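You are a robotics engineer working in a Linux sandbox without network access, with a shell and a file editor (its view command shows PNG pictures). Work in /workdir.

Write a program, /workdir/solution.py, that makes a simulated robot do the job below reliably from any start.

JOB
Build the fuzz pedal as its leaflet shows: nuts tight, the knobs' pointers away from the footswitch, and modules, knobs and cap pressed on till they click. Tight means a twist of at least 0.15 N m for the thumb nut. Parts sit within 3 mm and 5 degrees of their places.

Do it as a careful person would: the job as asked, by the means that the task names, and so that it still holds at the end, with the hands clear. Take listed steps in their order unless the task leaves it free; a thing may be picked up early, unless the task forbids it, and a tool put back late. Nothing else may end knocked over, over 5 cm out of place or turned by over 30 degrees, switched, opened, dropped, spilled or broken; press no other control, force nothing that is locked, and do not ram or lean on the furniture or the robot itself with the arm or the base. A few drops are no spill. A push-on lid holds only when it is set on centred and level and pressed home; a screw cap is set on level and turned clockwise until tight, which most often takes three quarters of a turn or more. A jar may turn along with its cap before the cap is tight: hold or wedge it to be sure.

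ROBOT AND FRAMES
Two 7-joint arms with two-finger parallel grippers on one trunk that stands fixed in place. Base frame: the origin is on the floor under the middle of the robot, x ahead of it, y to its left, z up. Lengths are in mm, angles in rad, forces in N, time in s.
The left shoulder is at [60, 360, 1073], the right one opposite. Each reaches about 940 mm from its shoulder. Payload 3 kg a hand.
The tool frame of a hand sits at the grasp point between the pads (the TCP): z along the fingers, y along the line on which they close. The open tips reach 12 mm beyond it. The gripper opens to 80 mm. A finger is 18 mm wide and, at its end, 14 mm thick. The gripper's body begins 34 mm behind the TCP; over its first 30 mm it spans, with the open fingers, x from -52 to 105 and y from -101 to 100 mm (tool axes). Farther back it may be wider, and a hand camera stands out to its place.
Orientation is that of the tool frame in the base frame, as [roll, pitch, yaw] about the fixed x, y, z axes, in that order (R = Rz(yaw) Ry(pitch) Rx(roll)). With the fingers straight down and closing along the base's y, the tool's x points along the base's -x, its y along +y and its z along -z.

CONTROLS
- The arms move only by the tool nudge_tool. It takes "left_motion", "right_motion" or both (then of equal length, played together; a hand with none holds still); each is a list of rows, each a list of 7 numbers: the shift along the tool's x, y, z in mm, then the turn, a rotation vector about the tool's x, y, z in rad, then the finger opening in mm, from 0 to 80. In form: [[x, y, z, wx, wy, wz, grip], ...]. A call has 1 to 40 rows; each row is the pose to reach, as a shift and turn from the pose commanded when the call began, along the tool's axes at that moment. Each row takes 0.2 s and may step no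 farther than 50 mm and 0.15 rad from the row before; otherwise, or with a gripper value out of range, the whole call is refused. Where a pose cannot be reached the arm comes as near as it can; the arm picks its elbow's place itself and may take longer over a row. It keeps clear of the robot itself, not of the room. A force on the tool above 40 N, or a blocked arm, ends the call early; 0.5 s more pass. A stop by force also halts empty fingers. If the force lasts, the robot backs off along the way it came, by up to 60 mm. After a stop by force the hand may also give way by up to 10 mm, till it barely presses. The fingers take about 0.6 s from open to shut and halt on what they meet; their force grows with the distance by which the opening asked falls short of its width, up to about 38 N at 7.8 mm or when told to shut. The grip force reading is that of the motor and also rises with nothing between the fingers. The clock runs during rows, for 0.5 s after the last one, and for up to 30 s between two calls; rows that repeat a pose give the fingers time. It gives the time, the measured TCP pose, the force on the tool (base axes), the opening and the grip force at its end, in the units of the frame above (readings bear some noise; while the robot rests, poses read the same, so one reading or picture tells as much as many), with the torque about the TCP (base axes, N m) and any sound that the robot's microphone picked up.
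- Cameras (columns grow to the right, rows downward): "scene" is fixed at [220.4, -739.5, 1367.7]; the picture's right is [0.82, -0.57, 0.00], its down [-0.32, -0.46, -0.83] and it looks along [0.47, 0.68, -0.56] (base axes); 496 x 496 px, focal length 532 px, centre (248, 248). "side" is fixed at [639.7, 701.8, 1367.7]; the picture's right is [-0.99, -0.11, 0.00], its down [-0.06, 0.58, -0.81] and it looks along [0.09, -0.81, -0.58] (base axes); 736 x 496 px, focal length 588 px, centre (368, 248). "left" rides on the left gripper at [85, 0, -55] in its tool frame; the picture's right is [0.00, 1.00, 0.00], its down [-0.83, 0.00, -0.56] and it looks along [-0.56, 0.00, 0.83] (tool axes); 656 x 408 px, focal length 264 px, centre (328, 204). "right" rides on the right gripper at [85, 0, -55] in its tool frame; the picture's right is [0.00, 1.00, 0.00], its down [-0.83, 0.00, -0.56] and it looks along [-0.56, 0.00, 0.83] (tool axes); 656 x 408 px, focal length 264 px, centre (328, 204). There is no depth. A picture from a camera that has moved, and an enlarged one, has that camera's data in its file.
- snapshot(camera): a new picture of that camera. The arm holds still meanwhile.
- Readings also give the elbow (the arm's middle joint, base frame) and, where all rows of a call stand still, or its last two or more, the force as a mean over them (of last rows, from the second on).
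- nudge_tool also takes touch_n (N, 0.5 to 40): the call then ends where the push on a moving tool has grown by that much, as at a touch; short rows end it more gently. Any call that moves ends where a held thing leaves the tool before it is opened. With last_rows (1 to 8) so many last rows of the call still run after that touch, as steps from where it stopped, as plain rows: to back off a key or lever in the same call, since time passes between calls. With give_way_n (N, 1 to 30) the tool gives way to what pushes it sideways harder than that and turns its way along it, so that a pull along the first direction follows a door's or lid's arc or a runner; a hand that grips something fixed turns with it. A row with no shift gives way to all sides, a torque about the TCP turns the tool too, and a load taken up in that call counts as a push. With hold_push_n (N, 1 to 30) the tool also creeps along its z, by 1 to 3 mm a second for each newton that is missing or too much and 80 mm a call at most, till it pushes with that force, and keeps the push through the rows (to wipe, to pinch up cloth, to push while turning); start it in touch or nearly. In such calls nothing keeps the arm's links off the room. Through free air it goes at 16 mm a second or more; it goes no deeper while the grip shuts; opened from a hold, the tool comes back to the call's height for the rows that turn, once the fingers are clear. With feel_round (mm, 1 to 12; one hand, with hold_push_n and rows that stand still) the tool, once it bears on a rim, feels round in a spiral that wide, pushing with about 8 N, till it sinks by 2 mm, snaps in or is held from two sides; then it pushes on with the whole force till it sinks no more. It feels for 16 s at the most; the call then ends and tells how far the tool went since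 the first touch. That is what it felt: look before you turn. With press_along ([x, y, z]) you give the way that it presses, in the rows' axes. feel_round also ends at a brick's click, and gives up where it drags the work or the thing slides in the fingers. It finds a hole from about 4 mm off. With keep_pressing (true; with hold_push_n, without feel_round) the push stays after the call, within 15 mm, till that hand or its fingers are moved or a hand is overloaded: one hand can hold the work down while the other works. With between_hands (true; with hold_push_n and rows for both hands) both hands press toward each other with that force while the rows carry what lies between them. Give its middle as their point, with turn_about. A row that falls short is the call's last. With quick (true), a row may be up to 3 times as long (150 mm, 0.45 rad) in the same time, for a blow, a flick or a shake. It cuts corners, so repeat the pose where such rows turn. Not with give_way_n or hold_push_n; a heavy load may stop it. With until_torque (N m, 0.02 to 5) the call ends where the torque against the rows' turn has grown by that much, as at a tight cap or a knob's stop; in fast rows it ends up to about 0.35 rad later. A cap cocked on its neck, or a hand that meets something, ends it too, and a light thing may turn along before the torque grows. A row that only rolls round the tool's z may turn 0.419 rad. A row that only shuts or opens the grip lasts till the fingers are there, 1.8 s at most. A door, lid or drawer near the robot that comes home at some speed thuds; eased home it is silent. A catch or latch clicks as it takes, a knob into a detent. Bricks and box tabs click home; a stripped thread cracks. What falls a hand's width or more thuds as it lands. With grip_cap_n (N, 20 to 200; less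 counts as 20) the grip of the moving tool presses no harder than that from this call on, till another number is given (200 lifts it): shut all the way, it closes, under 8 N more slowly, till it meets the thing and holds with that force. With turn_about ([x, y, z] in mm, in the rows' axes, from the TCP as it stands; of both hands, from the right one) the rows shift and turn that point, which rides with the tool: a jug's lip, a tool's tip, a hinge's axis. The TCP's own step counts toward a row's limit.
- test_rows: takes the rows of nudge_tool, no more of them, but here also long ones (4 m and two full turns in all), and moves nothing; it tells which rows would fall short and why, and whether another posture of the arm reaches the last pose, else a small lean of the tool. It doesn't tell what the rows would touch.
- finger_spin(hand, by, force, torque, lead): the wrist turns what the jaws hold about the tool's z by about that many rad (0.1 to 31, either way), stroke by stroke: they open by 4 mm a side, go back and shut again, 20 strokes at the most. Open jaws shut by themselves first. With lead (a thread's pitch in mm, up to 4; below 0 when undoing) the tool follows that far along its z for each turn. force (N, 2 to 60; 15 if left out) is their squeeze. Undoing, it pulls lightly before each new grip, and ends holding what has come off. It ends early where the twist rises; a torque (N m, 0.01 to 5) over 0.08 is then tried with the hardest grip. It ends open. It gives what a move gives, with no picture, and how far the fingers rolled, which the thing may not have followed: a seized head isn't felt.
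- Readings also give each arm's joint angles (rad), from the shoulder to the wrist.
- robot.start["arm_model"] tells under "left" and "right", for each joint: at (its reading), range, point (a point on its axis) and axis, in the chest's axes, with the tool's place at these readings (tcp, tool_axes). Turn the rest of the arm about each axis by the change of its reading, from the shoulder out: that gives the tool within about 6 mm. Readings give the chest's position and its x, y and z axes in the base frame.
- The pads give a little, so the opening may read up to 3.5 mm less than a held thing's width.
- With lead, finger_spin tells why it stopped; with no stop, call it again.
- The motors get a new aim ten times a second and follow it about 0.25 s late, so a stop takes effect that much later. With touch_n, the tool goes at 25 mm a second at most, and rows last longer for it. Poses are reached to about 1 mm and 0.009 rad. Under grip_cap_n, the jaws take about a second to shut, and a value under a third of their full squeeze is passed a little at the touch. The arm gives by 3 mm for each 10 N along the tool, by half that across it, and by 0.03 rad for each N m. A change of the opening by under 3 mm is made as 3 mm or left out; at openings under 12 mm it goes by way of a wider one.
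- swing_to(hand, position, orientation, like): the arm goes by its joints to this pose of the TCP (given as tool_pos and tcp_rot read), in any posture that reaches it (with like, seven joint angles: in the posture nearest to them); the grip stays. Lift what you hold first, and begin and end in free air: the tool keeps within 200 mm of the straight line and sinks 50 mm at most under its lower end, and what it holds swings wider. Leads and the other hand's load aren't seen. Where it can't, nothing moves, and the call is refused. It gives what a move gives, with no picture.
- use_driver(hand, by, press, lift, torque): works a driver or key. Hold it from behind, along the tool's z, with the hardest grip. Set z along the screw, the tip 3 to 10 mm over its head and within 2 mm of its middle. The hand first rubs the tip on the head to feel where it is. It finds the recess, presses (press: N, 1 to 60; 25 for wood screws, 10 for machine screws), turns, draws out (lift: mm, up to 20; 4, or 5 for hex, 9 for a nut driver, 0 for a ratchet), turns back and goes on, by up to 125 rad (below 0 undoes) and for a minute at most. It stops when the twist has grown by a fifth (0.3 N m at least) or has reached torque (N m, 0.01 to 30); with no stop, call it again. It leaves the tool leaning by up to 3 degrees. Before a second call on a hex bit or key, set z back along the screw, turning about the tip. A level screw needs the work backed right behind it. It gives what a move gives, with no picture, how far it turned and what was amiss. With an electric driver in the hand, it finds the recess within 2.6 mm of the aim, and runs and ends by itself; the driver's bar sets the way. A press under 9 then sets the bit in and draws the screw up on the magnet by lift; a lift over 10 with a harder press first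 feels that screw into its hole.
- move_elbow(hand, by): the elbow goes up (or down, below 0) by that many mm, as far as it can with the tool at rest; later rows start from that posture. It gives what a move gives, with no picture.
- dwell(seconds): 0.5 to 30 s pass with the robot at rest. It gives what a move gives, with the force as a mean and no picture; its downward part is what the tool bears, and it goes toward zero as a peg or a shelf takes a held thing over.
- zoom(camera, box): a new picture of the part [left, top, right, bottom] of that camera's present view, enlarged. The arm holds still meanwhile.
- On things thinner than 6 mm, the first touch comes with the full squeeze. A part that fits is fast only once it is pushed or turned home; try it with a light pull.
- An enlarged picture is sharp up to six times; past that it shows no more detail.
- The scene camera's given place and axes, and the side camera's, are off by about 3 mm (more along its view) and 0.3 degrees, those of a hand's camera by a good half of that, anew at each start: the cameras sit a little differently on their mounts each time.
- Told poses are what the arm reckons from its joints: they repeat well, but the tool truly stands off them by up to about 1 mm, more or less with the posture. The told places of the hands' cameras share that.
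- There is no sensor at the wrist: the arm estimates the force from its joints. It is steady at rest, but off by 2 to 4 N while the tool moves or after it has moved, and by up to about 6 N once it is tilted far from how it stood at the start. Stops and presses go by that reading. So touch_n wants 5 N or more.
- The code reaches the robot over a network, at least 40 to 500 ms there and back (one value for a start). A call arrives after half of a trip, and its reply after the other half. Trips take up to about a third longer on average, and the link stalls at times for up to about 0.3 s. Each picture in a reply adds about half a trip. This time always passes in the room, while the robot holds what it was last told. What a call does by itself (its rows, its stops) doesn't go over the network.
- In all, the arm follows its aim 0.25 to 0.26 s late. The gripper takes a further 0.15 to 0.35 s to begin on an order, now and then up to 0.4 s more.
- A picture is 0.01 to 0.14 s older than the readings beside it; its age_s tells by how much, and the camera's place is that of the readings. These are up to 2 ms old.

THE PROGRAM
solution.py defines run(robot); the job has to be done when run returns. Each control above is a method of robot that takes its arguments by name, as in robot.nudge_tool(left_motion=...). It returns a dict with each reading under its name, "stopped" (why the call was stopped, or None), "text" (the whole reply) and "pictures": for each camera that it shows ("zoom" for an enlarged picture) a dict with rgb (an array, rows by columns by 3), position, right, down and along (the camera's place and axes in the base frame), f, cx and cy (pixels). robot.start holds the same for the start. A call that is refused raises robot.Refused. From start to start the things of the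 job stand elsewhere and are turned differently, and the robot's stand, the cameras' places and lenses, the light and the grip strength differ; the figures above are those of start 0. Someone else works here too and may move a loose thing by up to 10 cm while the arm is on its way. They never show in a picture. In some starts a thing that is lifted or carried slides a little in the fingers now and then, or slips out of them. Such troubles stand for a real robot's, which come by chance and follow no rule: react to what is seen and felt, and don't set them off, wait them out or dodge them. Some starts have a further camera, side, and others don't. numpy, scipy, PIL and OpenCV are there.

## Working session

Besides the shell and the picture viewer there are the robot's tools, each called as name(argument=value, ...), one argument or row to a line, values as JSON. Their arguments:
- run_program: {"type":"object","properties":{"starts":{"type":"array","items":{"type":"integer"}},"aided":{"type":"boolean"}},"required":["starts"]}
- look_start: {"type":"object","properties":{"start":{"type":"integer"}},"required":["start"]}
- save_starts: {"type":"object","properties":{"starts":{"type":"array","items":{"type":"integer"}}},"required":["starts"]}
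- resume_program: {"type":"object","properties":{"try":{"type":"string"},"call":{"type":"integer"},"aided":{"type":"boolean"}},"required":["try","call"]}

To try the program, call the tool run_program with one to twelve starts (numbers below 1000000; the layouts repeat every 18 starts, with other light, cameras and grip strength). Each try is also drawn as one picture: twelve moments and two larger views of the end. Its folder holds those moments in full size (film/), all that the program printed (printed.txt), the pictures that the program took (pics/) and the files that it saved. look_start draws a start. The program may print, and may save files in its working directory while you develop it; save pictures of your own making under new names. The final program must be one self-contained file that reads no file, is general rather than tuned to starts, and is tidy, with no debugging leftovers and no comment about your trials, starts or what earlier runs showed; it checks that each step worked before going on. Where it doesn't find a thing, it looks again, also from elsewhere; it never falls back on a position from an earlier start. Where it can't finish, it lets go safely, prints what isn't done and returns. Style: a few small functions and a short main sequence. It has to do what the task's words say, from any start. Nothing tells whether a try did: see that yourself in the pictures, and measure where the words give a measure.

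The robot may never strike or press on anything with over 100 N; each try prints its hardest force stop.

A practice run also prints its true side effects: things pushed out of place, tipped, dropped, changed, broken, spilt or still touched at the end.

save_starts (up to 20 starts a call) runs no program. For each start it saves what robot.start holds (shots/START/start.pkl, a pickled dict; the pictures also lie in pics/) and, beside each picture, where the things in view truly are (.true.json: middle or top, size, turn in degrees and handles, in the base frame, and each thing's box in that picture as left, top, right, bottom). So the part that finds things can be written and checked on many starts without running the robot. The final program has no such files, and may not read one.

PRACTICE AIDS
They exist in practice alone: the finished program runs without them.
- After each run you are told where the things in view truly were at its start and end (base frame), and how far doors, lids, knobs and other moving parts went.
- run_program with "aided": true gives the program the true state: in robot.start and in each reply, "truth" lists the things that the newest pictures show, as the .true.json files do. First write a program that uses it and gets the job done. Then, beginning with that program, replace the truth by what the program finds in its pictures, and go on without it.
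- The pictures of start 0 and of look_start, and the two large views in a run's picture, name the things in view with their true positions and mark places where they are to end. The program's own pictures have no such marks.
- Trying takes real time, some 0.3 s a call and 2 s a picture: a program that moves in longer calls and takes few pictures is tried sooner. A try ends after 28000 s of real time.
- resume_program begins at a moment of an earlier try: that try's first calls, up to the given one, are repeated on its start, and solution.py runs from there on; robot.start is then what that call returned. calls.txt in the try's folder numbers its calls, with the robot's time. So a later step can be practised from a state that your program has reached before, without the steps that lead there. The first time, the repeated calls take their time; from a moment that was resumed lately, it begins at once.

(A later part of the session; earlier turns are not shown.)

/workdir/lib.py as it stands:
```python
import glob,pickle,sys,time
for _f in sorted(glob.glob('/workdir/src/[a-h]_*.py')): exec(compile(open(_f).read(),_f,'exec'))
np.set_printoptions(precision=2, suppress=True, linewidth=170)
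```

run_program(
  starts=[18,19,20,21,22,23,24,25],
  aided=true,
)

```text
start 18: the program ran to its end; ended at 986 s after 424 calls; force stops 0; side effects: none; picture: runs/068_start18/film.png
truly, at the start (base frame, mm): nine volt battery middle [709.0, 253.0, 757.0], turned 131.0 degrees; circuit board middle [882.0, 210.0, 774.0], turned 150.0 degrees; pedal lid middle [879.0, -303.0, 765.0], turned 85.0 degrees; red clipping module middle [639.0, 119.0, 754.0], turned -80.0 degrees; yellow clipping module middle [719.0, -164.0, 754.0], turned 115.0 degrees; thumb nut middle [609.0, -64.0, 754.0], turned -122.0 degrees; thumb nut middle [705.0, -345.0, 754.0], turned -27.0 degrees; pedal knob middle [633.0, -171.0, 756.0], turned -54.0 degrees; pedal knob middle [773.0, -227.0, 756.0], turned 81.0 degrees; pedal knob middle [737.0, -481.0, 756.0], turned -42.0 degrees; footswitch cap middle [621.0, -1.0, 754.0], turned 114.0 degrees; pedal board middle [753.0, -114.0, 748.0], turned -90.0 degrees
truly, at the end (base frame, mm): nine volt battery middle [659.0, 50.0, 763.0], turned 88.0 degrees; circuit board middle [689.0, 11.0, 782.0], turned -91.0 degrees; pedal lid middle [879.0, -302.0, 765.0], turned 85.0 degrees; red clipping module middle [704.0, 32.0, 772.0], turned -92.0 degrees; yellow clipping module middle [696.0, -238.0, 757.0], turned 30.0 degrees; thumb nut middle [609.0, -64.0, 754.0], turned -122.0 degrees; thumb nut middle [705.0, -345.0, 754.0], turned -27.0 degrees; pedal knob middle [633.0, -171.0, 756.0], turned -54.0 degrees; pedal knob middle [773.0, -227.0, 756.0], turned 81.0 degrees; pedal knob middle [737.0, -482.0, 756.0], turned -41.0 degrees; footswitch cap middle [602.0, 96.0, 754.0], turned 151.0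 degrees
29 TROUBLE the right hand did not get where it was to go attempt>draw_pedal_near>shift_pedal>move_aside>put_down>travel>go>required
123 TROUBLE the left hand did not get where it was to go attempt>mount>put_in>insert>travel>rise>go>required
194 TROUBLE the left hand did not get where it was to go attempt>mount>put_in>insert>travel>go>required
225 TROUBLE the left hand did not get where it was to go attempt>mount>put_in>insert>travel>go>required
294 TROUBLE the right hand did not get where it was to go attempt>mount>put_in>turn_over>put_down>travel>rise>go>required
318 TROUBLE the red is not where it was attempt>mount>put_in>fetch>take>approach>look
341 TROUBLE the red is not where it was attempt>mount>put_in>fetch>take>required
370 TROUBLE the fingers missed the red attempt>mount>put_in>fetch>take>required
393 TROUBLE the red is not where it was attempt>mount>put_in>fetch>take>approach>look
420 TROUBLE the red is not where it was run>attempt
Stopped: the red is not where it was. Not done: red, yellow, lid, nut, nut, knob, knob, knob, cap
real 1401s

start 19: the program ran to its end; ended at 1550 s after 712 calls; force stops 0; side effects: none; picture: runs/068_start19/film.png
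truly, at the start (base frame, mm): nine volt battery middle [652.0, 292.0, 757.0], turned -128.0 degrees; circuit board middle [812.0, 211.0, 778.0], turned 107.0 degrees; pedal lid middle [854.0, -290.0, 767.0], turned -91.0 degrees; red clipping module middle [606.0, 246.0, 754.0], turned -172.0 degrees; yellow clipping module middle [699.0, -183.0, 754.0], turned -77.0 degrees; thumb nut middle [605.0, -15.0, 754.0], turned -54.0 degrees; thumb nut middle [619.0, -246.0, 754.0], turned -98.0 degrees; pedal knob middle [796.0, -165.0, 756.0], turned 73.0 degrees; pedal knob middle [618.0, -207.0, 756.0], turned -15.0 degrees; pedal knob middle [777.0, -423.0, 756.0], turned 122.0 degrees; footswitch cap middle [723.0, -317.0, 754.0], turned -147.0 degrees; pedal board middle [753.0, -64.0, 748.0], turned -90.0 degrees; pedal case middle [808.0, -64.0, 776.0], turned -90.0 degrees
truly, at the end (base frame, mm): nine volt battery middle [661.0, 35.0, 763.0], turned -92.0 degrees; circuit board middle [692.0, -3.0, 782.0], turned -92.0 degrees; pedal lid middle [690.0, -3.0, 798.0], turned -92.0 degrees; red clipping module middle [707.0, 17.0, 771.0], turned -90.0 degrees; yellow clipping module middle [706.0, -24.0, 771.0], turned -91.0 degrees; thumb nut middle [694.0, 57.0, 797.0], turned -81.0 degrees; thumb nut middle [690.0, -64.0, 797.0], turned -73.0 degrees; pedal knob middle [730.0, -4.0, 801.0], turned -90.0 degrees; pedal knob middle [707.0, -11.0, 799.0], turned -77.0 degrees; pedal knob middle [732.0, 38.0, 801.0], turned -92.0 degrees; footswitch cap middle [723.0, -317.0, 754.0], turned -147.0 degrees
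84 TROUBLE the left hand did not get where it was to go attempt>mount>put_in>insert>travel>rise>go>required
115 TROUBLE the left hand did not get where it was to go attempt>mount>put_in>insert>travel>rise>go>required
148 TROUBLE the left hand did not get where it was to go attempt>mount>put_in>insert>travel>go>required
237 TROUBLE the yellow is not where it was attempt>mount>put_in>fetch>take>required
297 TROUBLE the right hand did not get where it was to go attempt>mount>put_in>insert>travel>rise>go>required
349 TROUBLE the right hand did not get where it was to go attempt>mount>put_in>insert>travel>rise>go>required
532 TROUBLE the right hand did not get where it was to go attempt>mount>put_in>insert>travel>go>required
603 TROUBLE the knob is not where it was attempt>mount>put_in>fetch>take>approach>look
623 TROUBLE the knob is not where it was attempt>mount>put_in>fetch>take>approach>look
643 TROUBLE the knob is not where it was attempt>mount>put_in>fetch>take>approach>look
664 TROUBLE the knob is not where it was attempt>mount>put_in>fetch>take>approach>look
688 TROUBLE the knob is not where it was attempt>mount>put_in>fetch>take>required
709 TROUBLE the knob is not where it was run>attempt
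Stopped: the knob is not where it was. Not done: knob, cap
real 2151s

start 20: the program ran to its end; ended at 1154 s after 525 calls; force stops 0; side effects: none; picture: runs/068_start20/film.png
truly, at the start (base frame, mm): nine volt battery middle [641.0, 305.0, 757.0], turned 154.0 degrees; circuit board middle [788.0, 346.0, 770.0], turned 110.0 degrees; pedal lid middle [823.0, -259.0, 767.0], turned -90.0 degrees; red clipping module middle [635.0, 156.0, 754.0], turned -32.0 degrees; yellow clipping module middle [751.0, 203.0, 754.0], turned 68.0 degrees; thumb nut middle [684.0, -250.0, 754.0], turned 94.0 degrees; thumb nut middle [620.0, -59.0, 754.0], turned 123.0 degrees; pedal knob middle [610.0, -124.0, 756.0], turned -173.0 degrees; pedal knob middle [719.0, -140.0, 756.0], turned 162.0 degrees; pedal knob middle [734.0, -379.0, 756.0], turned -146.0 degrees; footswitch cap middle [612.0, -351.0, 754.0], turned -56.0 degrees; pedal board middle [753.0, -14.0, 748.0], turned -90.0 degrees; pedal case middle [808.0, -14.0, 776.0], turned -90.0 degrees
truly, at the end (base frame, mm): nine volt battery middle [659.0, 40.0, 763.0], turned -91.0 degrees; circuit board middle [690.0, 2.0, 782.0], turned -91.0 degrees; pedal lid middle [823.0, -259.0, 767.0], turned -90.0 degrees; red clipping module middle [705.0, 23.0, 771.0], turned -91.0 degrees; yellow clipping module middle [730.0, -21.0, 768.0], turned 85.0 degrees; thumb nut middle [684.0, -250.0, 754.0], turned 94.0 degrees; thumb nut middle [604.0, 90.0, 754.0], turned 136.0 degrees; pedal knob middle [610.0, -124.0, 756.0], turned -173.0 degrees; pedal knob middle [719.0, -140.0, 756.0], turned 162.0 degrees; pedal knob middle [734.0, -379.0, 756.0], turned -146.0 degrees;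 footswitch cap middle [612.0, -351.0, 754.0], turned -56.0 degrees
46 TROUBLE the left hand did not get where it was to go attempt>draw_pedal_near>shift_pedal>move_aside>put_down>go>required
113 TROUBLE the left hand did not get where it was to go attempt>mount>put_in>insert>travel>rise>go>required
193 TROUBLE the left hand did not get where it was to go attempt>mount>put_in>insert>travel>go>required
237 TROUBLE the left hand did not get where it was to go attempt>mount>put_in>fetch>put_down>travel>go>required
414 TROUBLE the left hand did not get where it was to go attempt>mount>put_in>turn_over>put_down>travel>rise>go>required
438 TROUBLE no way to take the yellow attempt>mount>put_in>fetch>set_free>required
459 TROUBLE no way to take the yellow attempt>mount>put_in>fetch>set_free>required
480 TROUBLE no way to take the yellow attempt>mount>put_in>fetch>set_free>required
501 TROUBLE no way to take the yellow attempt>mount>put_in>fetch>set_free>required
522 TROUBLE no way to take the yellow run>attempt
Stopped: no way to take the yellow. Not done: yellow, lid, nut, nut, knob, knob, knob, cap
real 1430s

start 21: the program ran to its end; ended at 603 s after 249 calls; force stops 0; side effects: none; picture: runs/068_start21/film.png
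truly, at the start (base frame, mm): nine volt battery middle [698.0, 376.0, 757.0], turned -147.0 degrees; circuit board middle [854.0, 343.0, 775.0], turned -135.0 degrees; pedal lid middle [817.0, -184.0, 767.0], turned 37.0 degrees; red clipping module middle [630.0, 139.0, 754.0], turned 81.0 degrees; yellow clipping module middle [727.0, 262.0, 754.0], turned 64.0 degrees; thumb nut middle [711.0, -30.0, 754.0], turned 177.0 degrees; thumb nut middle [612.0, -92.0, 754.0], turned 177.0 degrees; pedal knob middle [619.0, -160.0, 756.0], turned 164.0 degrees; pedal knob middle [643.0, -196.0, 756.0], turned 103.0 degrees; pedal knob middle [642.0, -288.0, 756.0], turned 94.0 degrees; footswitch cap middle [611.0, -7.0, 754.0], turned -132.0 degrees; pedal board middle [753.0, 36.0, 748.0], turned -90.0 degrees; pedal case middle [808.0, 36.0, 776.0], turned -90.0 degrees
truly, at the end (base frame, mm): nine volt battery middle [659.0, 41.0, 763.0], turned -91.0 degrees; circuit board middle [690.0, 4.0, 782.0], turned -90.0 degrees; pedal lid middle [817.0, -184.0, 767.0], turned 37.0 degrees; red clipping module middle [718.0, 63.0, 766.0], turned -87.0 degrees; yellow clipping module middle [727.0, 262.0, 754.0], turned 64.0 degrees; thumb nut middle [691.0, 127.0, 754.0], turned 141.0 degrees; thumb nut middle [612.0, -92.0, 754.0], turned 177.0 degrees; pedal knob middle [619.0, -160.0, 756.0], turned 164.0 degrees; pedal knob middle [643.0, -196.0, 756.0], turned 103.0 degrees; pedal knob middle [642.0, -288.0, 756.0], turned 94.0 degrees; footswitch cap middle [611.0, -7.0, 754.0], turned -132.0 degrees
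138 TROUBLE the left hand did not get where it was to go attempt>mount>put_in>turn_over>put_down>travel>go>required
162 TROUBLE no way to take the red attempt>mount>put_in>fetch>set_free>required
183 TROUBLE no way to take the red attempt>mount>put_in>fetch>set_free>required
204 TROUBLE no way to take the red attempt>mount>put_in>fetch>set_free>required
225 TROUBLE no way to take the red attempt>mount>put_in>fetch>set_free>required
246 TROUBLE no way to take the red run>attempt
Stopped: no way to take the red. Not done: red, yellow, lid, nut, nut, knob, knob, knob, cap
real 970s

start 22: the program ran to its end; ended at 1504 s after 742 calls; force stops 0; side effects: none; picture: runs/068_start22/film.png
truly, at the start (base frame, mm): nine volt battery middle [663.0, 370.0, 757.0], turned -69.0 degrees; circuit board middle [889.0, 326.0, 777.0], turned 169.0 degrees; pedal lid middle [820.0, -181.0, 767.0], turned -176.0 degrees; red clipping module middle [643.0, -52.0, 754.0], turned 169.0 degrees; yellow clipping module middle [658.0, -134.0, 754.0], turned -37.0 degrees; thumb nut middle [735.0, 270.0, 754.0], turned 115.0 degrees; thumb nut middle [816.0, 180.0, 754.0], turned -120.0 degrees; pedal knob middle [782.0, -69.0, 756.0], turned 160.0 degrees; pedal knob middle [724.0, -74.0, 756.0], turned 162.0 degrees; pedal knob middle [739.0, -283.0, 756.0], turned 15.0 degrees; footswitch cap middle [615.0, 62.0, 754.0], turned 93.0 degrees; pedal board middle [753.0, 36.0, 748.0], turned -90.0 degrees
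truly, at the end (base frame, mm): nine volt battery middle [778.0, 73.0, 763.0], turned -91.0 degrees; circuit board middle [809.0, 36.0, 782.0], turned -90.0 degrees; pedal lid middle [808.0, 36.0, 798.0], turned -90.0 degrees; red clipping module middle [823.0, 57.0, 771.0], turned -90.0 degrees; yellow clipping module middle [823.0, 15.0, 771.0], turned 90.0 degrees; thumb nut middle [810.0, 96.0, 797.0], turned 68.0 degrees; thumb nut middle [809.0, -25.0, 797.0], turned -158.0 degrees; pedal knob middle [847.0, 35.0, 801.0], turned -90.0 degrees; pedal knob middle [847.0, -7.0, 801.0], turned -91.0 degrees; pedal knob middle [848.0, 77.0, 801.0], turned -92.0 degrees; footswitch cap middle [770.0, 36.0, 801.0], turned 21.0 degrees
28 TROUBLE the right hand did not get where it was to go attempt>draw_pedal_near>shift_pedal>move_aside>put_down>travel>go>required
60 TROUBLE the right hand did not get where it was to go attempt>draw_pedal_near>shift_pedal>move_aside>put_down>go>required
97 TROUBLE the right hand did not get where it was to go attempt>draw_pedal_near>shift_pedal>move_aside>put_down>go>required
150 TROUBLE the right hand did not get where it was to go attempt>draw_pedal_near>shift_pedal>move_aside>put_down>travel>go>required
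339 TROUBLE the left hand did not get where it was to go attempt>mount>put_in>insert>travel>rise>go>required
392 TROUBLE the right hand did not get where it was to go attempt>mount>put_in>insert>travel>rise>go>required
real 2256s

start 23: the program ran to its end; ended at 839 s after 338 calls; force stops 0; side effects: none; picture: runs/068_start23/film.png
truly, at the start (base frame, mm): nine volt battery middle [707.0, 377.0, 753.0], turned -5.0 degrees; circuit board middle [785.0, 242.0, 778.0], turned -134.0 degrees; pedal lid middle [823.0, -259.0, 767.0], turned -90.0 degrees; red clipping module middle [603.0, 215.0, 754.0], turned 91.0 degrees; yellow clipping module middle [664.0, -39.0, 754.0], turned -38.0 degrees; thumb nut middle [619.0, -76.0, 754.0], turned -50.0 degrees; thumb nut middle [634.0, 5.0, 754.0], turned -178.0 degrees; pedal knob middle [734.0, -249.0, 756.0], turned 3.0 degrees; pedal knob middle [740.0, -189.0, 756.0], turned 7.0 degrees; pedal knob middle [663.0, -382.0, 756.0], turned 83.0 degrees; footswitch cap middle [765.0, -123.0, 754.0], turned -44.0 degrees; pedal board middle [753.0, -14.0, 748.0], turned -90.0 degrees; pedal case middle [808.0, -14.0, 776.0], turned -90.0 degrees
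truly, at the end (base frame, mm): nine volt battery middle [661.0, 64.0, 763.0], turned -91.0 degrees; circuit board middle [691.0, 26.0, 782.0], turned -91.0 degrees; pedal lid middle [823.0, -259.0, 767.0], turned -90.0 degrees; red clipping module middle [737.0, 45.0, 770.0], turned 173.0 degrees; yellow clipping module middle [622.0, -122.0, 757.0], turned -150.0 degrees; thumb nut middle [619.0, -76.0, 754.0], turned -50.0 degrees; thumb nut middle [665.0, -88.0, 754.0], turned 174.0 degrees; pedal knob middle [734.0, -249.0, 756.0], turned 3.0 degrees; pedal knob middle [740.0, -189.0, 756.0], turned 7.0 degrees; pedal knob middle [663.0, -382.0, 756.0], turned 83.0 degrees; footswitch cap middle [765.0, -123.0, 754.0], turned -44.0 degrees
74 TROUBLE the left hand did not get where it was to go attempt>mount>put_in>insert>travel>rise>go>required
128 TROUBLE the left hand did not get where it was to go attempt>mount>put_in>insert>travel>rise>go>required
159 TROUBLE the left hand did not get where it was to go attempt>mount>put_in>insert>travel>rise>go>required
230 TROUBLE the left hand did not get where it was to go attempt>mount>put_in>insert>travel>go>required
254 TROUBLE no way to take the red attempt>mount>put_in>fetch>set_free>required
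274 TROUBLE no way to take the red attempt>mount>put_in>fetch>set_free>required
294 TROUBLE no way to take the red attempt>mount>put_in>fetch>set_free>required
315 TROUBLE no way to take the red attempt>mount>put_in>fetch>set_free>required
335 TROUBLE no way to take the red run>attempt
Stopped: no way to take the red. Not done: red, yellow, lid, nut, nut, knob, knob, knob, cap
real 1163s

start 24: the program ran to its end; ended at 787 s after 306 calls; force stops 0; side effects: none; picture: runs/068_start24/film.png
truly, at the start (base frame, mm): nine volt battery middle [759.0, 325.0, 757.0], turned 164.0 degrees; circuit board middle [628.0, 313.0, 770.0], turned 165.0 degrees; pedal lid middle [823.0, -259.0, 767.0], turned -90.0 degrees; red clipping module middle [665.0, -45.0, 754.0], turned -179.0 degrees; yellow clipping module middle [606.0, 158.0, 754.0], turned -155.0 degrees; thumb nut middle [834.0, 137.0, 754.0], turned -150.0 degrees; thumb nut middle [644.0, -197.0, 754.0], turned 175.0 degrees; pedal knob middle [625.0, -263.0, 756.0], turned -113.0 degrees; pedal knob middle [616.0, -47.0, 756.0], turned -179.0 degrees; pedal knob middle [732.0, -277.0, 756.0], turned -64.0 degrees; footswitch cap middle [784.0, -153.0, 754.0], turned -23.0 degrees
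truly, at the end (base frame, mm): nine volt battery middle [662.0, 38.0, 763.0], turned -90.0 degrees; circuit board middle [692.0, 0.0, 782.0], turned -91.0 degrees; pedal lid middle [823.0, -259.0, 767.0], turned -90.0 degrees; red clipping module middle [707.0, 20.0, 771.0], turned 89.0 degrees; yellow clipping module middle [676.0, -57.0, 760.0], turned 150.0 degrees; thumb nut middle [834.0, 137.0, 754.0], turned -150.0 degrees; thumb nut middle [644.0, -197.0, 754.0], turned 175.0 degrees; pedal knob middle [625.0, -263.0, 756.0], turned -113.0 degrees; pedal knob middle [602.0, -89.0, 756.0], turned -179.0 degrees; pedal knob middle [732.0, -277.0, 756.0], turned -64.0 degrees; footswitch cap middle [784.0, -153.0, 754.0], turned -23.0 degrees
21 TROUBLE the red is not where it was attempt>draw_pedal_near>shift_pedal>move_aside>take>approach>look
189 TROUBLE the left hand did not get where it was to go attempt>mount>put_in>insert>travel>rise>go>required
221 TROUBLE the left hand did not get where it was to go attempt>mount>put_in>insert>travel>go>required
244 TROUBLE no way to take the yellow attempt>mount>put_in>fetch>set_free>required
264 TROUBLE no way to take the yellow attempt>mount>put_in>fetch>set_free>required
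283 TROUBLE no way to take the yellow attempt>mount>put_in>fetch>set_free>required
302 TROUBLE no way to take the yellow run>attempt
Stopped: no way to take the yellow. Not done: yellow, lid, nut, nut, knob, knob, knob, cap
real 979s

start 25: the program ran to its end; ended at 859 s after 339 calls; force stops 0; side effects: none; picture: runs/068_start25/film.png
truly, at the start (base frame, mm): nine volt battery middle [749.0, 367.0, 757.0], turned -31.0 degrees; circuit board middle [898.0, 339.0, 776.0], turned 3.0 degrees; pedal lid middle [640.0, 94.0, 759.0], turned -173.0 degrees; red clipping module middle [873.0, 230.0, 754.0], turned 71.0 degrees; yellow clipping module middle [678.0, -2.0, 754.0], turned 53.0 degrees; thumb nut middle [617.0, -111.0, 754.0], turned 166.0 degrees; thumb nut middle [600.0, 380.0, 754.0], turned -8.0 degrees; pedal knob middle [869.0, -29.0, 756.0], turned 91.0 degrees; pedal knob middle [718.0, -3.0, 756.0], turned 127.0 degrees; pedal knob middle [752.0, -245.0, 756.0], turned 179.0 degrees; footswitch cap middle [632.0, -34.0, 754.0], turned -31.0 degrees
truly, at the end (base frame, mm): nine volt battery middle [661.0, 29.0, 767.0], turned -89.0 degrees; circuit board middle [899.0, 339.0, 775.0], turned 4.0 degrees; pedal lid middle [647.0, 205.0, 759.0], turned 180.0 degrees; red clipping module middle [873.0, 230.0, 754.0], turned 71.0 degrees; yellow clipping module middle [621.0, 298.0, 757.0], turned 120.0 degrees; thumb nut middle [617.0, -111.0, 754.0], turned 166.0 degrees; thumb nut middle [600.0, 380.0, 754.0], turned -8.0 degrees; pedal knob middle [869.0, -29.0, 756.0], turned 91.0 degrees; pedal knob middle [708.0, -125.0, 756.0], turned 150.0 degrees; pedal knob middle [752.0, -245.0, 756.0], turned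 179.0 degrees; footswitch cap middle [663.0, -124.0, 754.0], turned -31.0 degrees
29 TROUBLE the left hand did not get where it was to go attempt>draw_pedal_near>shift_pedal>move_aside>put_down>travel>go>required
78 TROUBLE the left hand did not get where it was to go attempt>draw_pedal_near>shift_pedal>move_aside>put_down>travel>go>required
117 TROUBLE the cap is not where it was attempt>draw_pedal_near>shift_pedal>move_aside>take>required
159 TROUBLE the right hand did not get where it was to go attempt>draw_pedal_near>shift_pedal>move_aside>put_down>travel>go>required
229 TROUBLE the left hand did not get where it was to go attempt>mount>put_in>insert>travel>go>required
252 TROUBLE no way to take the battery attempt>mount>put_in>fetch>set_free>required
273 TROUBLE no way to take the battery attempt>mount>put_in>fetch>set_free>required
294 TROUBLE no way to take the battery attempt>mount>put_in>fetch>set_free>required
315 TROUBLE no way to take the battery attempt>mount>put_in>fetch>set_free>required
336 TROUBLE no way to take the battery run>attempt
Stopped: no way to take the battery. Not done: battery, board, red, yellow, lid, nut, nut, knob, knob, knob, cap
real 1225s
```

```bash
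cd /workdir; ls; cat build.sh; cat exp.py; cat limit.txt; wc -l src/*; diff -r src src_bak6
```

```text
__pycache__
build.sh
collect.py
cp
dev.py
dims.pkl
dims.py
dims2.py
exp.py
exp_invert.py
fing.pkl
fing.py
fing2.py
fitdev.py
hooks.py
lg.sh
lib.py
limit.txt
mk_looks.py
mont.py
o1.txt
o2.txt
picof.py
pics
reach.pkl
runs
shots
solution.py
solution_042.py
solution_050.py
solution_061.py
src
src_bak1
src_bak2
src_bak3
src_bak4
src_bak5
src_bak6
start0
t_bench.py
t_cal.py
t_cal2.py
t_fits.py
t_knob.py
t_lid.py
t_loc.py
t_mot.py
t_plan.py
t_press.py
t_reach.py
t_rest.py
t_rsurvey.py
t_survey.py
t_track.py
t_vis.py
t_wind.py
tri.py
v
#!/bin/bash
# build.sh final -> self-contained solution.py ; build.sh dev -> logging version
cd /workdir
if [ "$1" = dev ]; then echo "exec(open('/workdir/lib.py').read()); exec(open('/workdir/hooks.py').read())" > solution.py
else cat src/[a-h]_*.py > solution.py; fi
python -m py_compile solution.py && wc -l solution.py
_nudge=Arm.nudge; RNG=np.random.default_rng(); DROPS=[]
def nudge(s,rows,**k):
    rows=np.array(rows,float)
    if s.held and not s.held.mounted and not k and not rows[:,6].any() and np.linalg.norm(rows[-1,:3])>15 and len(DROPS)<6 and s.gap>3 and RNG.random()<0.15:
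        n=int(RNG.integers(1,len(rows))); rows=np.vstack([rows,rows[-1:],rows[-1:]])[:n+3]; rows[n:,6]=min(80,s.gap+12)
        _nudge(s,rows); _nudge(s,[[0]*6+[0]]*2); s.stopped='dropped'; DROPS.append(1)
        say('DROPPED',s.held.kind,s.pose[:3,3],s.gap); return
    _nudge(s,rows,**k)
Arm.nudge=nudge
1500
  202 src/a_geom.py
  191 src/b_parts.py
  195 src/c_view.py
  259 src/d_arm.py
  140 src/e_find.py
  193 src/f_plan.py
  188 src/g_bench.py
  225 src/h_job.py
 1593 total
diff -r src/d_arm.py src_bak6/d_arm.py
64,68d63
< def backed_off(hand, height):
<     """The hand raised in the plane between its jaws, so that neither finger comes down on what it is to grip."""
<     return shifted(hand, height * unit(UP - hand[2, 1] * hand[:3, 1]))
< 
< 
diff -r src/f_plan.py src_bak6/f_plan.py
31c31
<          "lid": grips((2, 0, 14), [0], 10, (7, 4), 0.15) + grips((2, 0, 14), [90], 40, (7, 4), 0.3, 0.1),
---
>          "lid": grips((2, 0, 14), [0], 10, (7, 4), 0.3) + grips((2, 0, 14), [90], 40, (7, 4), 0.3, 0.1),
diff -r src/g_bench.py src_bak6/g_bench.py
145,146c145,146
<         self.travel(arm, backed_off(part.pose @ grasp.pose, 45))
<         arm.go(backed_off(part.pose @ grasp.pose, 20), 8, touch_n=10)
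---
>         self.travel(arm, shifted(part.pose @ grasp.pose, 45 * UP))
>         arm.go(shifted(part.pose @ grasp.pose, 20 * UP), 8, touch_n=10)
151c151
<         arm.go(backed_off(part.pose @ grasp.pose, 12), 4, touch_n=8)
---
>         arm.go(shifted(part.pose @ grasp.pose, 12 * UP), 4, touch_n=8)
```

```bash
cd /workdir; cat src/a_geom.py src/b_parts.py
```

```text
import re
from collections import namedtuple
from contextlib import suppress
from copy import copy
from itertools import islice, product, takewhile

import cv2
import numpy as np
from scipy import ndimage
from scipy.optimize import linprog
from scipy.spatial.transform import Rotation

UP = np.array([0.0, 0.0, 1.0])


class Trouble(Exception):
    """A step did not go as planned."""


class Stuck(Exception):
    """The job cannot be finished."""


def required(value, lack):
    if not value:
        raise Trouble(lack)
    return value


# ---------------------------------------------------------------- poses

def unit(v):
    return v / (np.linalg.norm(v, axis=-1, keepdims=True) + 1e-12)


def frame(place=(0, 0, 0), turn=(0, 0, 0)):
    """4 x 4 pose from a position and a rotation vector."""
    pose = np.eye(4)
    pose[:3, :3] = Rotation.from_rotvec(turn).as_matrix()
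    pose[:3, 3] = place
    return pose


def level(place, yaw=0.0):
    return frame(place, yaw * UP)


def apply(pose, points):
    return np.asarray(points, float) @ pose[:3, :3].T + pose[:3, 3]


def inverse(pose):
    return np.linalg.inv(pose)


def turn_of(pose):
    return Rotation.from_matrix(pose[:3, :3]).as_rotvec()


def angle_between(pose, other):
    return np.linalg.norm(turn_of(inverse(pose) @ other))


def yaw_of(pose):
    return np.arctan2(pose[1, 0] - pose[0, 1], pose[0, 0] + pose[1, 1])


def lean_of(pose):
    return np.arccos(np.clip(pose[2, 2], -1, 1))


def shifted(pose, by):
    return frame(by) @ pose


def turned(pose, turn):
    """The pose turned about its own origin by a rotation vector in base axes."""
    result = frame(turn=turn) @ pose
    result[:3, 3] = pose[:3, 3]
    return result


def squared(pose):
    """The pose tipped till its steepest axis is plumb."""
    axis = pose[:3, np.abs(pose[2, :3]).argmax()]
    return turned(pose, Rotation.align_vectors(np.sign(axis[2]) * UP, axis)[0].as_rotvec())


# ---------------------------------------------------------------- shapes

class Solid:
    """Convex body between two rings of corners, with points sampled along its edges.

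    A smooth body has no creases in its side and no rounding at its foot."""

    def __init__(self, low, high, colour, rounding=0.0, smooth=False, flat=0):
        low, high = np.array(low, float), np.array(high, float)
        self.low, self.high, self.colour, self.flat = low, high, colour, flat
        self.corners = np.vstack([low, high])
        ahead = np.roll(np.arange(len(low)), -1)
        sides = unit(np.cross(low[ahead] - low, high - low))
        self.normals = np.vstack([sides, UP, -UP])
        self.reach = (self.normals @ self.corners.T).max(axis=1)
        step = np.clip(np.ptp(self.corners, axis=0).max() / 24, 0.8, 3.0)
        self.edges = []
        for i, j in enumerate(ahead):
            if flat:
                self.sample(high[i], high[j], flat * UP, flat * UP, 0.0, True, step)
                continue
            self.sample(high[i], high[j], sides[i], UP, rounding, True, step)
            self.sample(low[i], low[j], sides[i], -UP, rounding * (not smooth), True, step)
            self.sample(low[j], high[j], sides[i], sides[j], rounding * (not smooth), not smooth, step)

    def sample(self, start, end, face, other, rounding, crease, step):
        length = np.linalg.norm(end - start)
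        count = max(1, round(length / step))
        inset = rounding * (face + other) / (1 + face @ other)
        for share in (np.arange(count) + 0.5) / count:
            point = start + share * (end - start) - inset
            self.edges.append([*point, *(end - start) / length, *face, *other, rounding, crease, length / count])

    def filling(self, step):
        """Points spread through the body."""
        limits = zip(self.corners.min(axis=0), self.corners.max(axis=0))
        axes = [np.linspace(low, high, int(np.ceil((high - low) / step)) + 1) for low, high in limits]
        points = np.stack(np.meshgrid(*axes), axis=-1).reshape(-1, 3)
        return np.vstack([self.corners, points[(points @ self.normals.T < self.reach + 0.01).all(axis=1)]])

    def blocks(self, points, eye):
        """Which of the points this body hides from the eye."""
        room = self.reach - 0.1 - points @ self.normals.T
        rate = (eye - points) @ self.normals.T
        share = room / np.where(np.abs(rate) < 1e-9, 1e-9, rate)
        enter = np.where(rate < 0, share, 0).max(axis=1)
        return np.maximum(enter, 0) < np.where(rate >= 0, share, 1).min(axis=1)


def box(x, y, z, colour, rounding=0.0, flat=0):
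    """Box between the limits x, y and z; flat makes it a mere marking that faces up (1) or down (-1)."""
    (x0, x1), (y0, y1) = sorted(x), sorted(y)
    ring = [(x0, y0), (x1, y0), (x1, y1), (x0, y1)]
    return Solid([(*c, z[0]) for c in ring], [(*c, z[1]) for c in ring], colour, rounding, flat=flat)


def rod(x, y, radius, z, colour, rounding=0.0, sides=24, top=None, flat=0):
    """Upright cylinder or, with another radius at its top, a cone."""
    angles = (np.arange(sides) + 0.5) * 2 * np.pi / sides
    rings = [[(x + r * np.cos(a), y + r * np.sin(a), height) for a in angles]
             for r, height in ((radius, z[0]), (top or radius, z[1]))]
    return Solid(*rings, colour, rounding, smooth=sides > 12, flat=flat)


def hole(x, y, radius, z, facing=1):
    return rod(x, y, radius, (z - 0.01, z), None, flat=facing)


class Shape:
    """A rigid thing made of solids."""

    def __init__(self, solids):
        self.solids = solids
        self.bodies = [solid for solid in solids if not solid.flat]
        self.edges = np.vstack([solid.edges for solid in solids])
        self.owner = np.concatenate([[i] * len(solid.edges) for i, solid in enumerate(solids)])
        self.rank = np.arange(len(self.edges)) * 0.618034 % 1
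        self.corners = np.vstack([solid.corners for solid in solids])
        self.middle = (self.corners.min(axis=0) + self.corners.max(axis=0)) / 2
        self.radius = np.linalg.norm(self.corners - self.middle, axis=1).max()
        self.filling = np.vstack([solid.filling(np.clip(self.radius / 12, 3, 20)) for solid in solids])
        self.patches = [(solid.colour, 0.7 * corner + 0.3 * solid.corners.mean(axis=0)) for solid in solids
                        if solid.colour for corner in solid.corners[::len(solid.corners) // 8]]

    def nears(self, points, margin):
        """Whether any of the points lies within a margin of the shape."""
        return any((points @ solid.normals.T < solid.reach + margin).all(axis=1).any() for solid in self.bodies)

    def hides(self, pose, points, eye):
        back = inverse(pose)
        points, eye = apply(back, points), apply(back, eye)
        hidden = np.zeros(len(points), bool)
        near = np.linalg.norm(np.cross(unit(points - eye), self.middle - eye), axis=1) < self.radius
        for solid in self.bodies if near.any() else ():
            hidden[near] |= solid.blocks(points[near], eye)
        return hidden

    def contours(self, pose, eye, gap):
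        """Edge points seen from the eye, about gap apart, with their directions and sharpness."""
        eye = apply(inverse(pose), eye)
        point, along, face, other = (self.edges[:, i:i + 3] for i in (0, 3, 6, 9))
        rounding, crease = self.edges[:, 12:13], self.edges[:, 13] > 0
        view = unit(eye - point)
        facing = [(side * view).sum(axis=1) > 0 for side in (face, other)]
        outline = facing[0] != facing[1]
        across = unit(np.cross(along, view))
        across *= np.sign((across * (face + other)).sum(axis=1, keepdims=True))
        point = point + rounding * np.where(outline[:, None], across, unit(face + other))
        index = np.flatnonzero((outline | (facing[0] & crease)) & (self.rank * gap < self.edges[:, 14]))
        for i, solid in enumerate(self.solids):
            if not solid.flat:
                index = index[~solid.blocks(point[index], eye) | (self.owner[index] == i)]
        sharp = np.where(outline, 1, 1 / (1 + (rounding[:, 0] / 0.8) ** 4))
        return apply(pose, point[index]), along[index] @ pose[:3, :3].T, sharp[index]


# ---------------------------------------------------------------- the kit
# Every part has its origin in the middle of its underside, z up. In the pedal, x runs from
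# the footswitch to the knobs and y to the left.

STUDS = [(2.0, 60.5), (2.0, -60.5)]
SHAFTS = [(40.0, 42.0), (40.0, 0.0), (40.0, -42.0)]
SWITCH = (-37.0, 0.0)
SOCKETS = {"red": (16.0, 21.0), "yellow": (16.0, -21.0)}


def peg(place, radius, tip, z):
    """A rod that narrows to its tip."""
    return [rod(*place, radius, z[:2], None), rod(*place, radius, z[1:], None, top=tip)]


def stud_solids(base):
    return [solid for stud in STUDS for solid in peg(stud, 2.55, 1.55, np.add(base, (39, 54.4, 55.9)))]


def shaft_solids(base):
    z = np.add(base, (12.8, 21.3, 32.3, 33.6, 42, 44))
    solids = [rod(*SWITCH, 6, z[[1, 3]], None), *peg(SWITCH, 3.5, 2.7, z[3:])]
    for shaft in SHAFTS:
        solids += [rod(*shaft, 3.85, z[[0, 2]], None), *peg(shaft, 2.85, 2.25, z[[2, 4, 5]])]
    return solids


def case_solids():
    solids = [box((-58, 58), (-70, 70), (0.5, 6), "orange"), rod(*SWITCH, 4, (6, 12), None)]
    for side in (-1, 1):
        solids += [box((-60, 60), (side * 69.3, side * 72.5), (0, 39), "orange", 0.8),
                   box((side * 56.8, side * 60), (-72.5, 72.5), (0, 39), "orange", 0.8),
                   rod(16, side * 44, 4, (6, 12), None), rod(16, side * 44, 1.5, (12, 19), None),
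                   rod(48, side * 44, 4, (6, 12), None),
                   box((-29.7 + side * 24.5, -29.7 + side * 26.5), (22, 54), (6, 14), None)]
        solids += [box((x, x + 10), (38 + side * 14, 38 + side * 16), (6, 14), None) for x in (-54.2, -15.2)]
    return solids + [rod(*stud, 6, (6, 39), None) for stud in STUDS] + stud_solids(0)


def board_solids():
    solids = [box((4.1, 53.8), (-51.8, 51.8), (0, 1.8), "green"), box((-50.8, 4.1), (-13.9, 13.9), (0, 1.8), "green"),
              box((-46, -28), (-9, 9), (1.8, 21.3), "blue", 0.5), hole(16, 44, 2.2, 1.8), hole(16, -44, 2.2, 1.8),
              *(rod(*shaft, 8.1, (1.8, 12.8), None) for shaft in SHAFTS), *shaft_solids(0)]
    for colour, (x, y) in SOCKETS.items():
        for side in (-1, 1):
            solids += [box((x + side * 6.3, x + side * 8.4), (y - 10.45, y + 10.45), (1.8, 6.7), colour),
                       box((x - 6.3, x + 6.3), (y + side * 8.35, y + side * 10.45), (1.8, 6.7), colour)]
    return solids


def lid_solids(bottom):
    return [box((-60, 60), (-72.5, 72.5), (bottom, 3), "orange"), box((-3, 7), (-20, 20), (3, 21.5), None, 1.5),
            hole(*SWITCH, 7.25, 3), *(hole(*shaft, 5.2, 3) for shaft in SHAFTS),
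            *(hole(*stud, 2.95, 3) for stud in STUDS)]


def mat_solids():
    rests = [((74, 130), 210), ((0, 130), 237), ((0, 130), 253), ((74, 130), 280), ((20, 120), -215), ((20, 120), -275)]
    return [box((-172.5, 172.5), (-367.5, 367.5), (-8, 0), "grey"),
            *(box(x, (y - 4, y + 4), (0, 8), None) for x, y in rests)]


SHAPES = {
    "mat": Shape(mat_solids()),
    "case": Shape(case_solids()),
    "board": Shape(board_solids()),
    "lid": Shape(lid_solids(0)),
    "shut case": Shape(lid_solids(-39) + stud_solids(-39) + shaft_solids(-27)),
    "battery": Shape([box((-24, 8), (-13.2, 13.2), (0, 17.1), "blue", 1.4),
                      box((8, 21.4), (-13.2, 13.2), (0, 17.1), "pale", 1.4)]),
    "red": Shape([box((-6.05, 6.05), (-8, 8), (0, 19), "red", 1.2)]),
    "yellow": Shape([box((-6.05, 6.05), (-8, 8), (0, 19), "yellow", 1.2)]),
    "nut": Shape([rod(0, 0, 12.55, (4, 13), "yellow", sides=12), rod(0, 0, 7, (0, 4), None),
                  hole(0, 0, 2.8, 13), hole(0, 0, 2.8, 0, -1)]),
    "knob": Shape([rod(0, 0, 9.4, (0, 16.5), "dark", 1.1),
                   box((0.9, 8.9), (-0.85, 0.85), (16.5, 16.6), "pale", flat=1), hole(0, 0, 3.1, 0, -1)]),
    "cap": Shape([rod(0, 0, 12.05, (0, 13.15), "pale", 1.4), hole(0, 0, 3.7, 0, -1)]),
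}
# The mouths of the bores, by which the ends of a round part are told apart.
BORES = {kind: Shape([solid for solid in SHAPES[kind].solids if solid.flat and not solid.colour])
         for kind in ("nut", "knob", "cap")}
# For each part, in the leaflet's order: what it sits on, its places in the pedal, how far over
# a place it begins to engage and how far over it it first bears, and what makes it fast.
Seat = namedtuple("Seat", "owner places entry bears fixing")
SEATS = {"battery": Seat("case", [(-29.75, 38, 6)], 8, 2, None),
         "board": Seat("case", [(0, 0, 12)], 7, 0, None),
         "red": Seat("board", [(*SOCKETS["red"], 13.8)], 5, 0.2, "snap"),
         "yellow": Seat("board", [(*SOCKETS["yellow"], 13.8)], 5, 0.2, "snap"),
         "lid": Seat("case", [(0, 0, 39)], 17, 0, None),
         "nut": Seat("lid", [(*stud, 42) for stud in STUDS], 14, 5.2, "thread"),
         "knob": Seat("lid", [(*shaft, 44) for shaft in SHAFTS], 12, 1.2, "snap"),
         "cap": Seat("lid", [(*SWITCH, 46.2)], 10, 1.2, "snap")}
KIT = ["case", "lid", "board", "battery", "nut", "nut", "red", "yellow", "cap", "knob", "knob", "knob"]
MAIN_COLOUR = {"case": "orange", "lid": "orange", "board": "green", "battery": "blue", "red": "red",
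               "yellow": "yellow", "nut": "yellow", "cap": "pale", "knob": "dark"}


def spins(count, repeats=1):
    """Turns about z, evenly spread over the share of a circle after which a part looks the same."""
    return [level((0, 0, 0), 2 * np.pi * i / count / repeats) for i in range(count)]


def spun(turns, *rests):
    return [turn @ rest for turn, rest in product(turns, rests)]


UPRIGHT, LYING, INVERTED, _ = QUARTERS = [frame(turn=(0, i * np.pi / 2, 0)) for i in range(4)]
EDGEWAYS = frame(turn=(np.pi / 2, 0, 0))
MODULE_RESTS = spun(spins(12, 2), LYING, UPRIGHT, EDGEWAYS)
# The ways in which a part may lie on the table.
RESTS = {"case": spins(90), "lid": spins(90), "board": spins(72), "red": MODULE_RESTS, "yellow": MODULE_RESTS,
         "battery": spun(spins(48), UPRIGHT, EDGEWAYS) + spun(spins(12, 2), *QUARTERS[1::2]),
         "nut": spun(spins(3, 12), UPRIGHT, INVERTED) + spun(spins(24), LYING),
         "knob": [INVERTED] + spun(spins(24), UPRIGHT, *spun([LYING], *spins(3))),
         "cap": [UPRIGHT, INVERTED] + spun(spins(24), frame(turn=(0, np.radians(85), 0)))}
LEANS = [frame(turn=lean * spin[:3, 0]) for lean, count in ((0.25, 6), (0.5, 12), (0.75, 12)) for spin in spins(count)]
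# The poses in which a part looks the same. A module does so upside down, but snaps in only one way up.
MODULE_TWINS = spun(spins(2), UPRIGHT, frame((0, 0, 19), (0, np.pi, 0)))
TWINS = {"red": MODULE_TWINS, "yellow": MODULE_TWINS, "nut": spins(12), "cap": spins(12)}


def resting(shape, turn, place):
    """The pose of a shape that is turned so, with its middle over the place and its lowest point on it."""
    corners = apply(turn, shape.corners)
    return shifted(turn, place - np.r_[apply(turn, shape.middle)[:2], corners[:, 2].min()])


class Part:
    def __init__(self, kind, pose):
        self.kind, self.shape, self.pose, self.twins = kind, SHAPES[kind], pose, TWINS.get(kind, [UPRIGHT])
        self.mounted = self.covered = self.wedged = False

    def at(self, pose):
        moved = copy(self)
        moved.pose = pose
        return moved

    @property
    def ends(self):
        """One twin for each end that may be the upper one."""
        return {round(twin[2, 2]): twin for twin in self.twins}.values()

    @property
    def inverted(self):
        return all((self.pose @ end)[2, 2] < -0.5 for end in self.ends)

    @property
    def middle(self):
        return apply(self.pose, self.shape.middle)


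class Relief:
    """The height of whatever stands on the table, on a grid of 2 mm, with a slope for the leaflet behind the mat."""

    def __init__(self, mat, parts):
        behind = np.arange(350, 1150, 2) - mat.pose[0, 3] - 230
        self.heights = np.tile(mat.pose[2, 3] - 8 + 2 * behind.clip(0), (800, 1)).astype(np.float32)
        bodies = [apply(part.pose, solid.corners) for part in [mat, *parts] for solid in part.shape.bodies]
        for corners in sorted(bodies, key=lambda corners: corners[:, 2].max()):
            cv2.fillConvexPoly(self.heights, cv2.convexHull(self.cells(corners)), corners[:, 2].max())
        self.grown = {}

    @staticmethod
    def cells(points):
        return np.clip(np.round((points[..., :2] - (350, -800)) / 2), 0, (399, 799)).astype(np.int32)

    def under(self, points, margin=0):
        """The greatest height within the margin around each point."""
        if margin not in self.grown:
            disc = cv2.getStructuringElement(cv2.MORPH_ELLIPSE, (margin | 1, margin | 1))
            self.grown[margin] = cv2.dilate(self.heights, disc)
        cells = self.cells(points)
        return self.grown[margin][cells[..., 1], cells[..., 0]]

    def clearance(self, points, margin):
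        return (points[..., 2] - self.under(points, margin)).min(axis=-1)

    def support(self, shape, pose):
        """The pose tipped and lowered till the shape rests on the relief."""
        centre, points = apply(pose, shape.middle), apply(pose, shape.filling)
        x, y, _ = (points - centre).T
        rise, *tilt = linprog([1, 0, 0], np.c_[-np.ones(len(x)), -y, x], points[:, 2] - self.under(points),
                              bounds=[(None, None), (-0.5, 0.5), (-0.5, 0.5)]).x
        return frame(centre + rise * UP, (*tilt, 0)) @ shifted(pose, -centre)

    def settle(self, part):
        """The pose of a resting part, with the small error in its seen height taken out."""
        gap = self.clearance(apply(part.pose, part.shape.filling), 0)
        return shifted(part.pose, -np.clip(gap, -2.5, 2.5) * UP)
```

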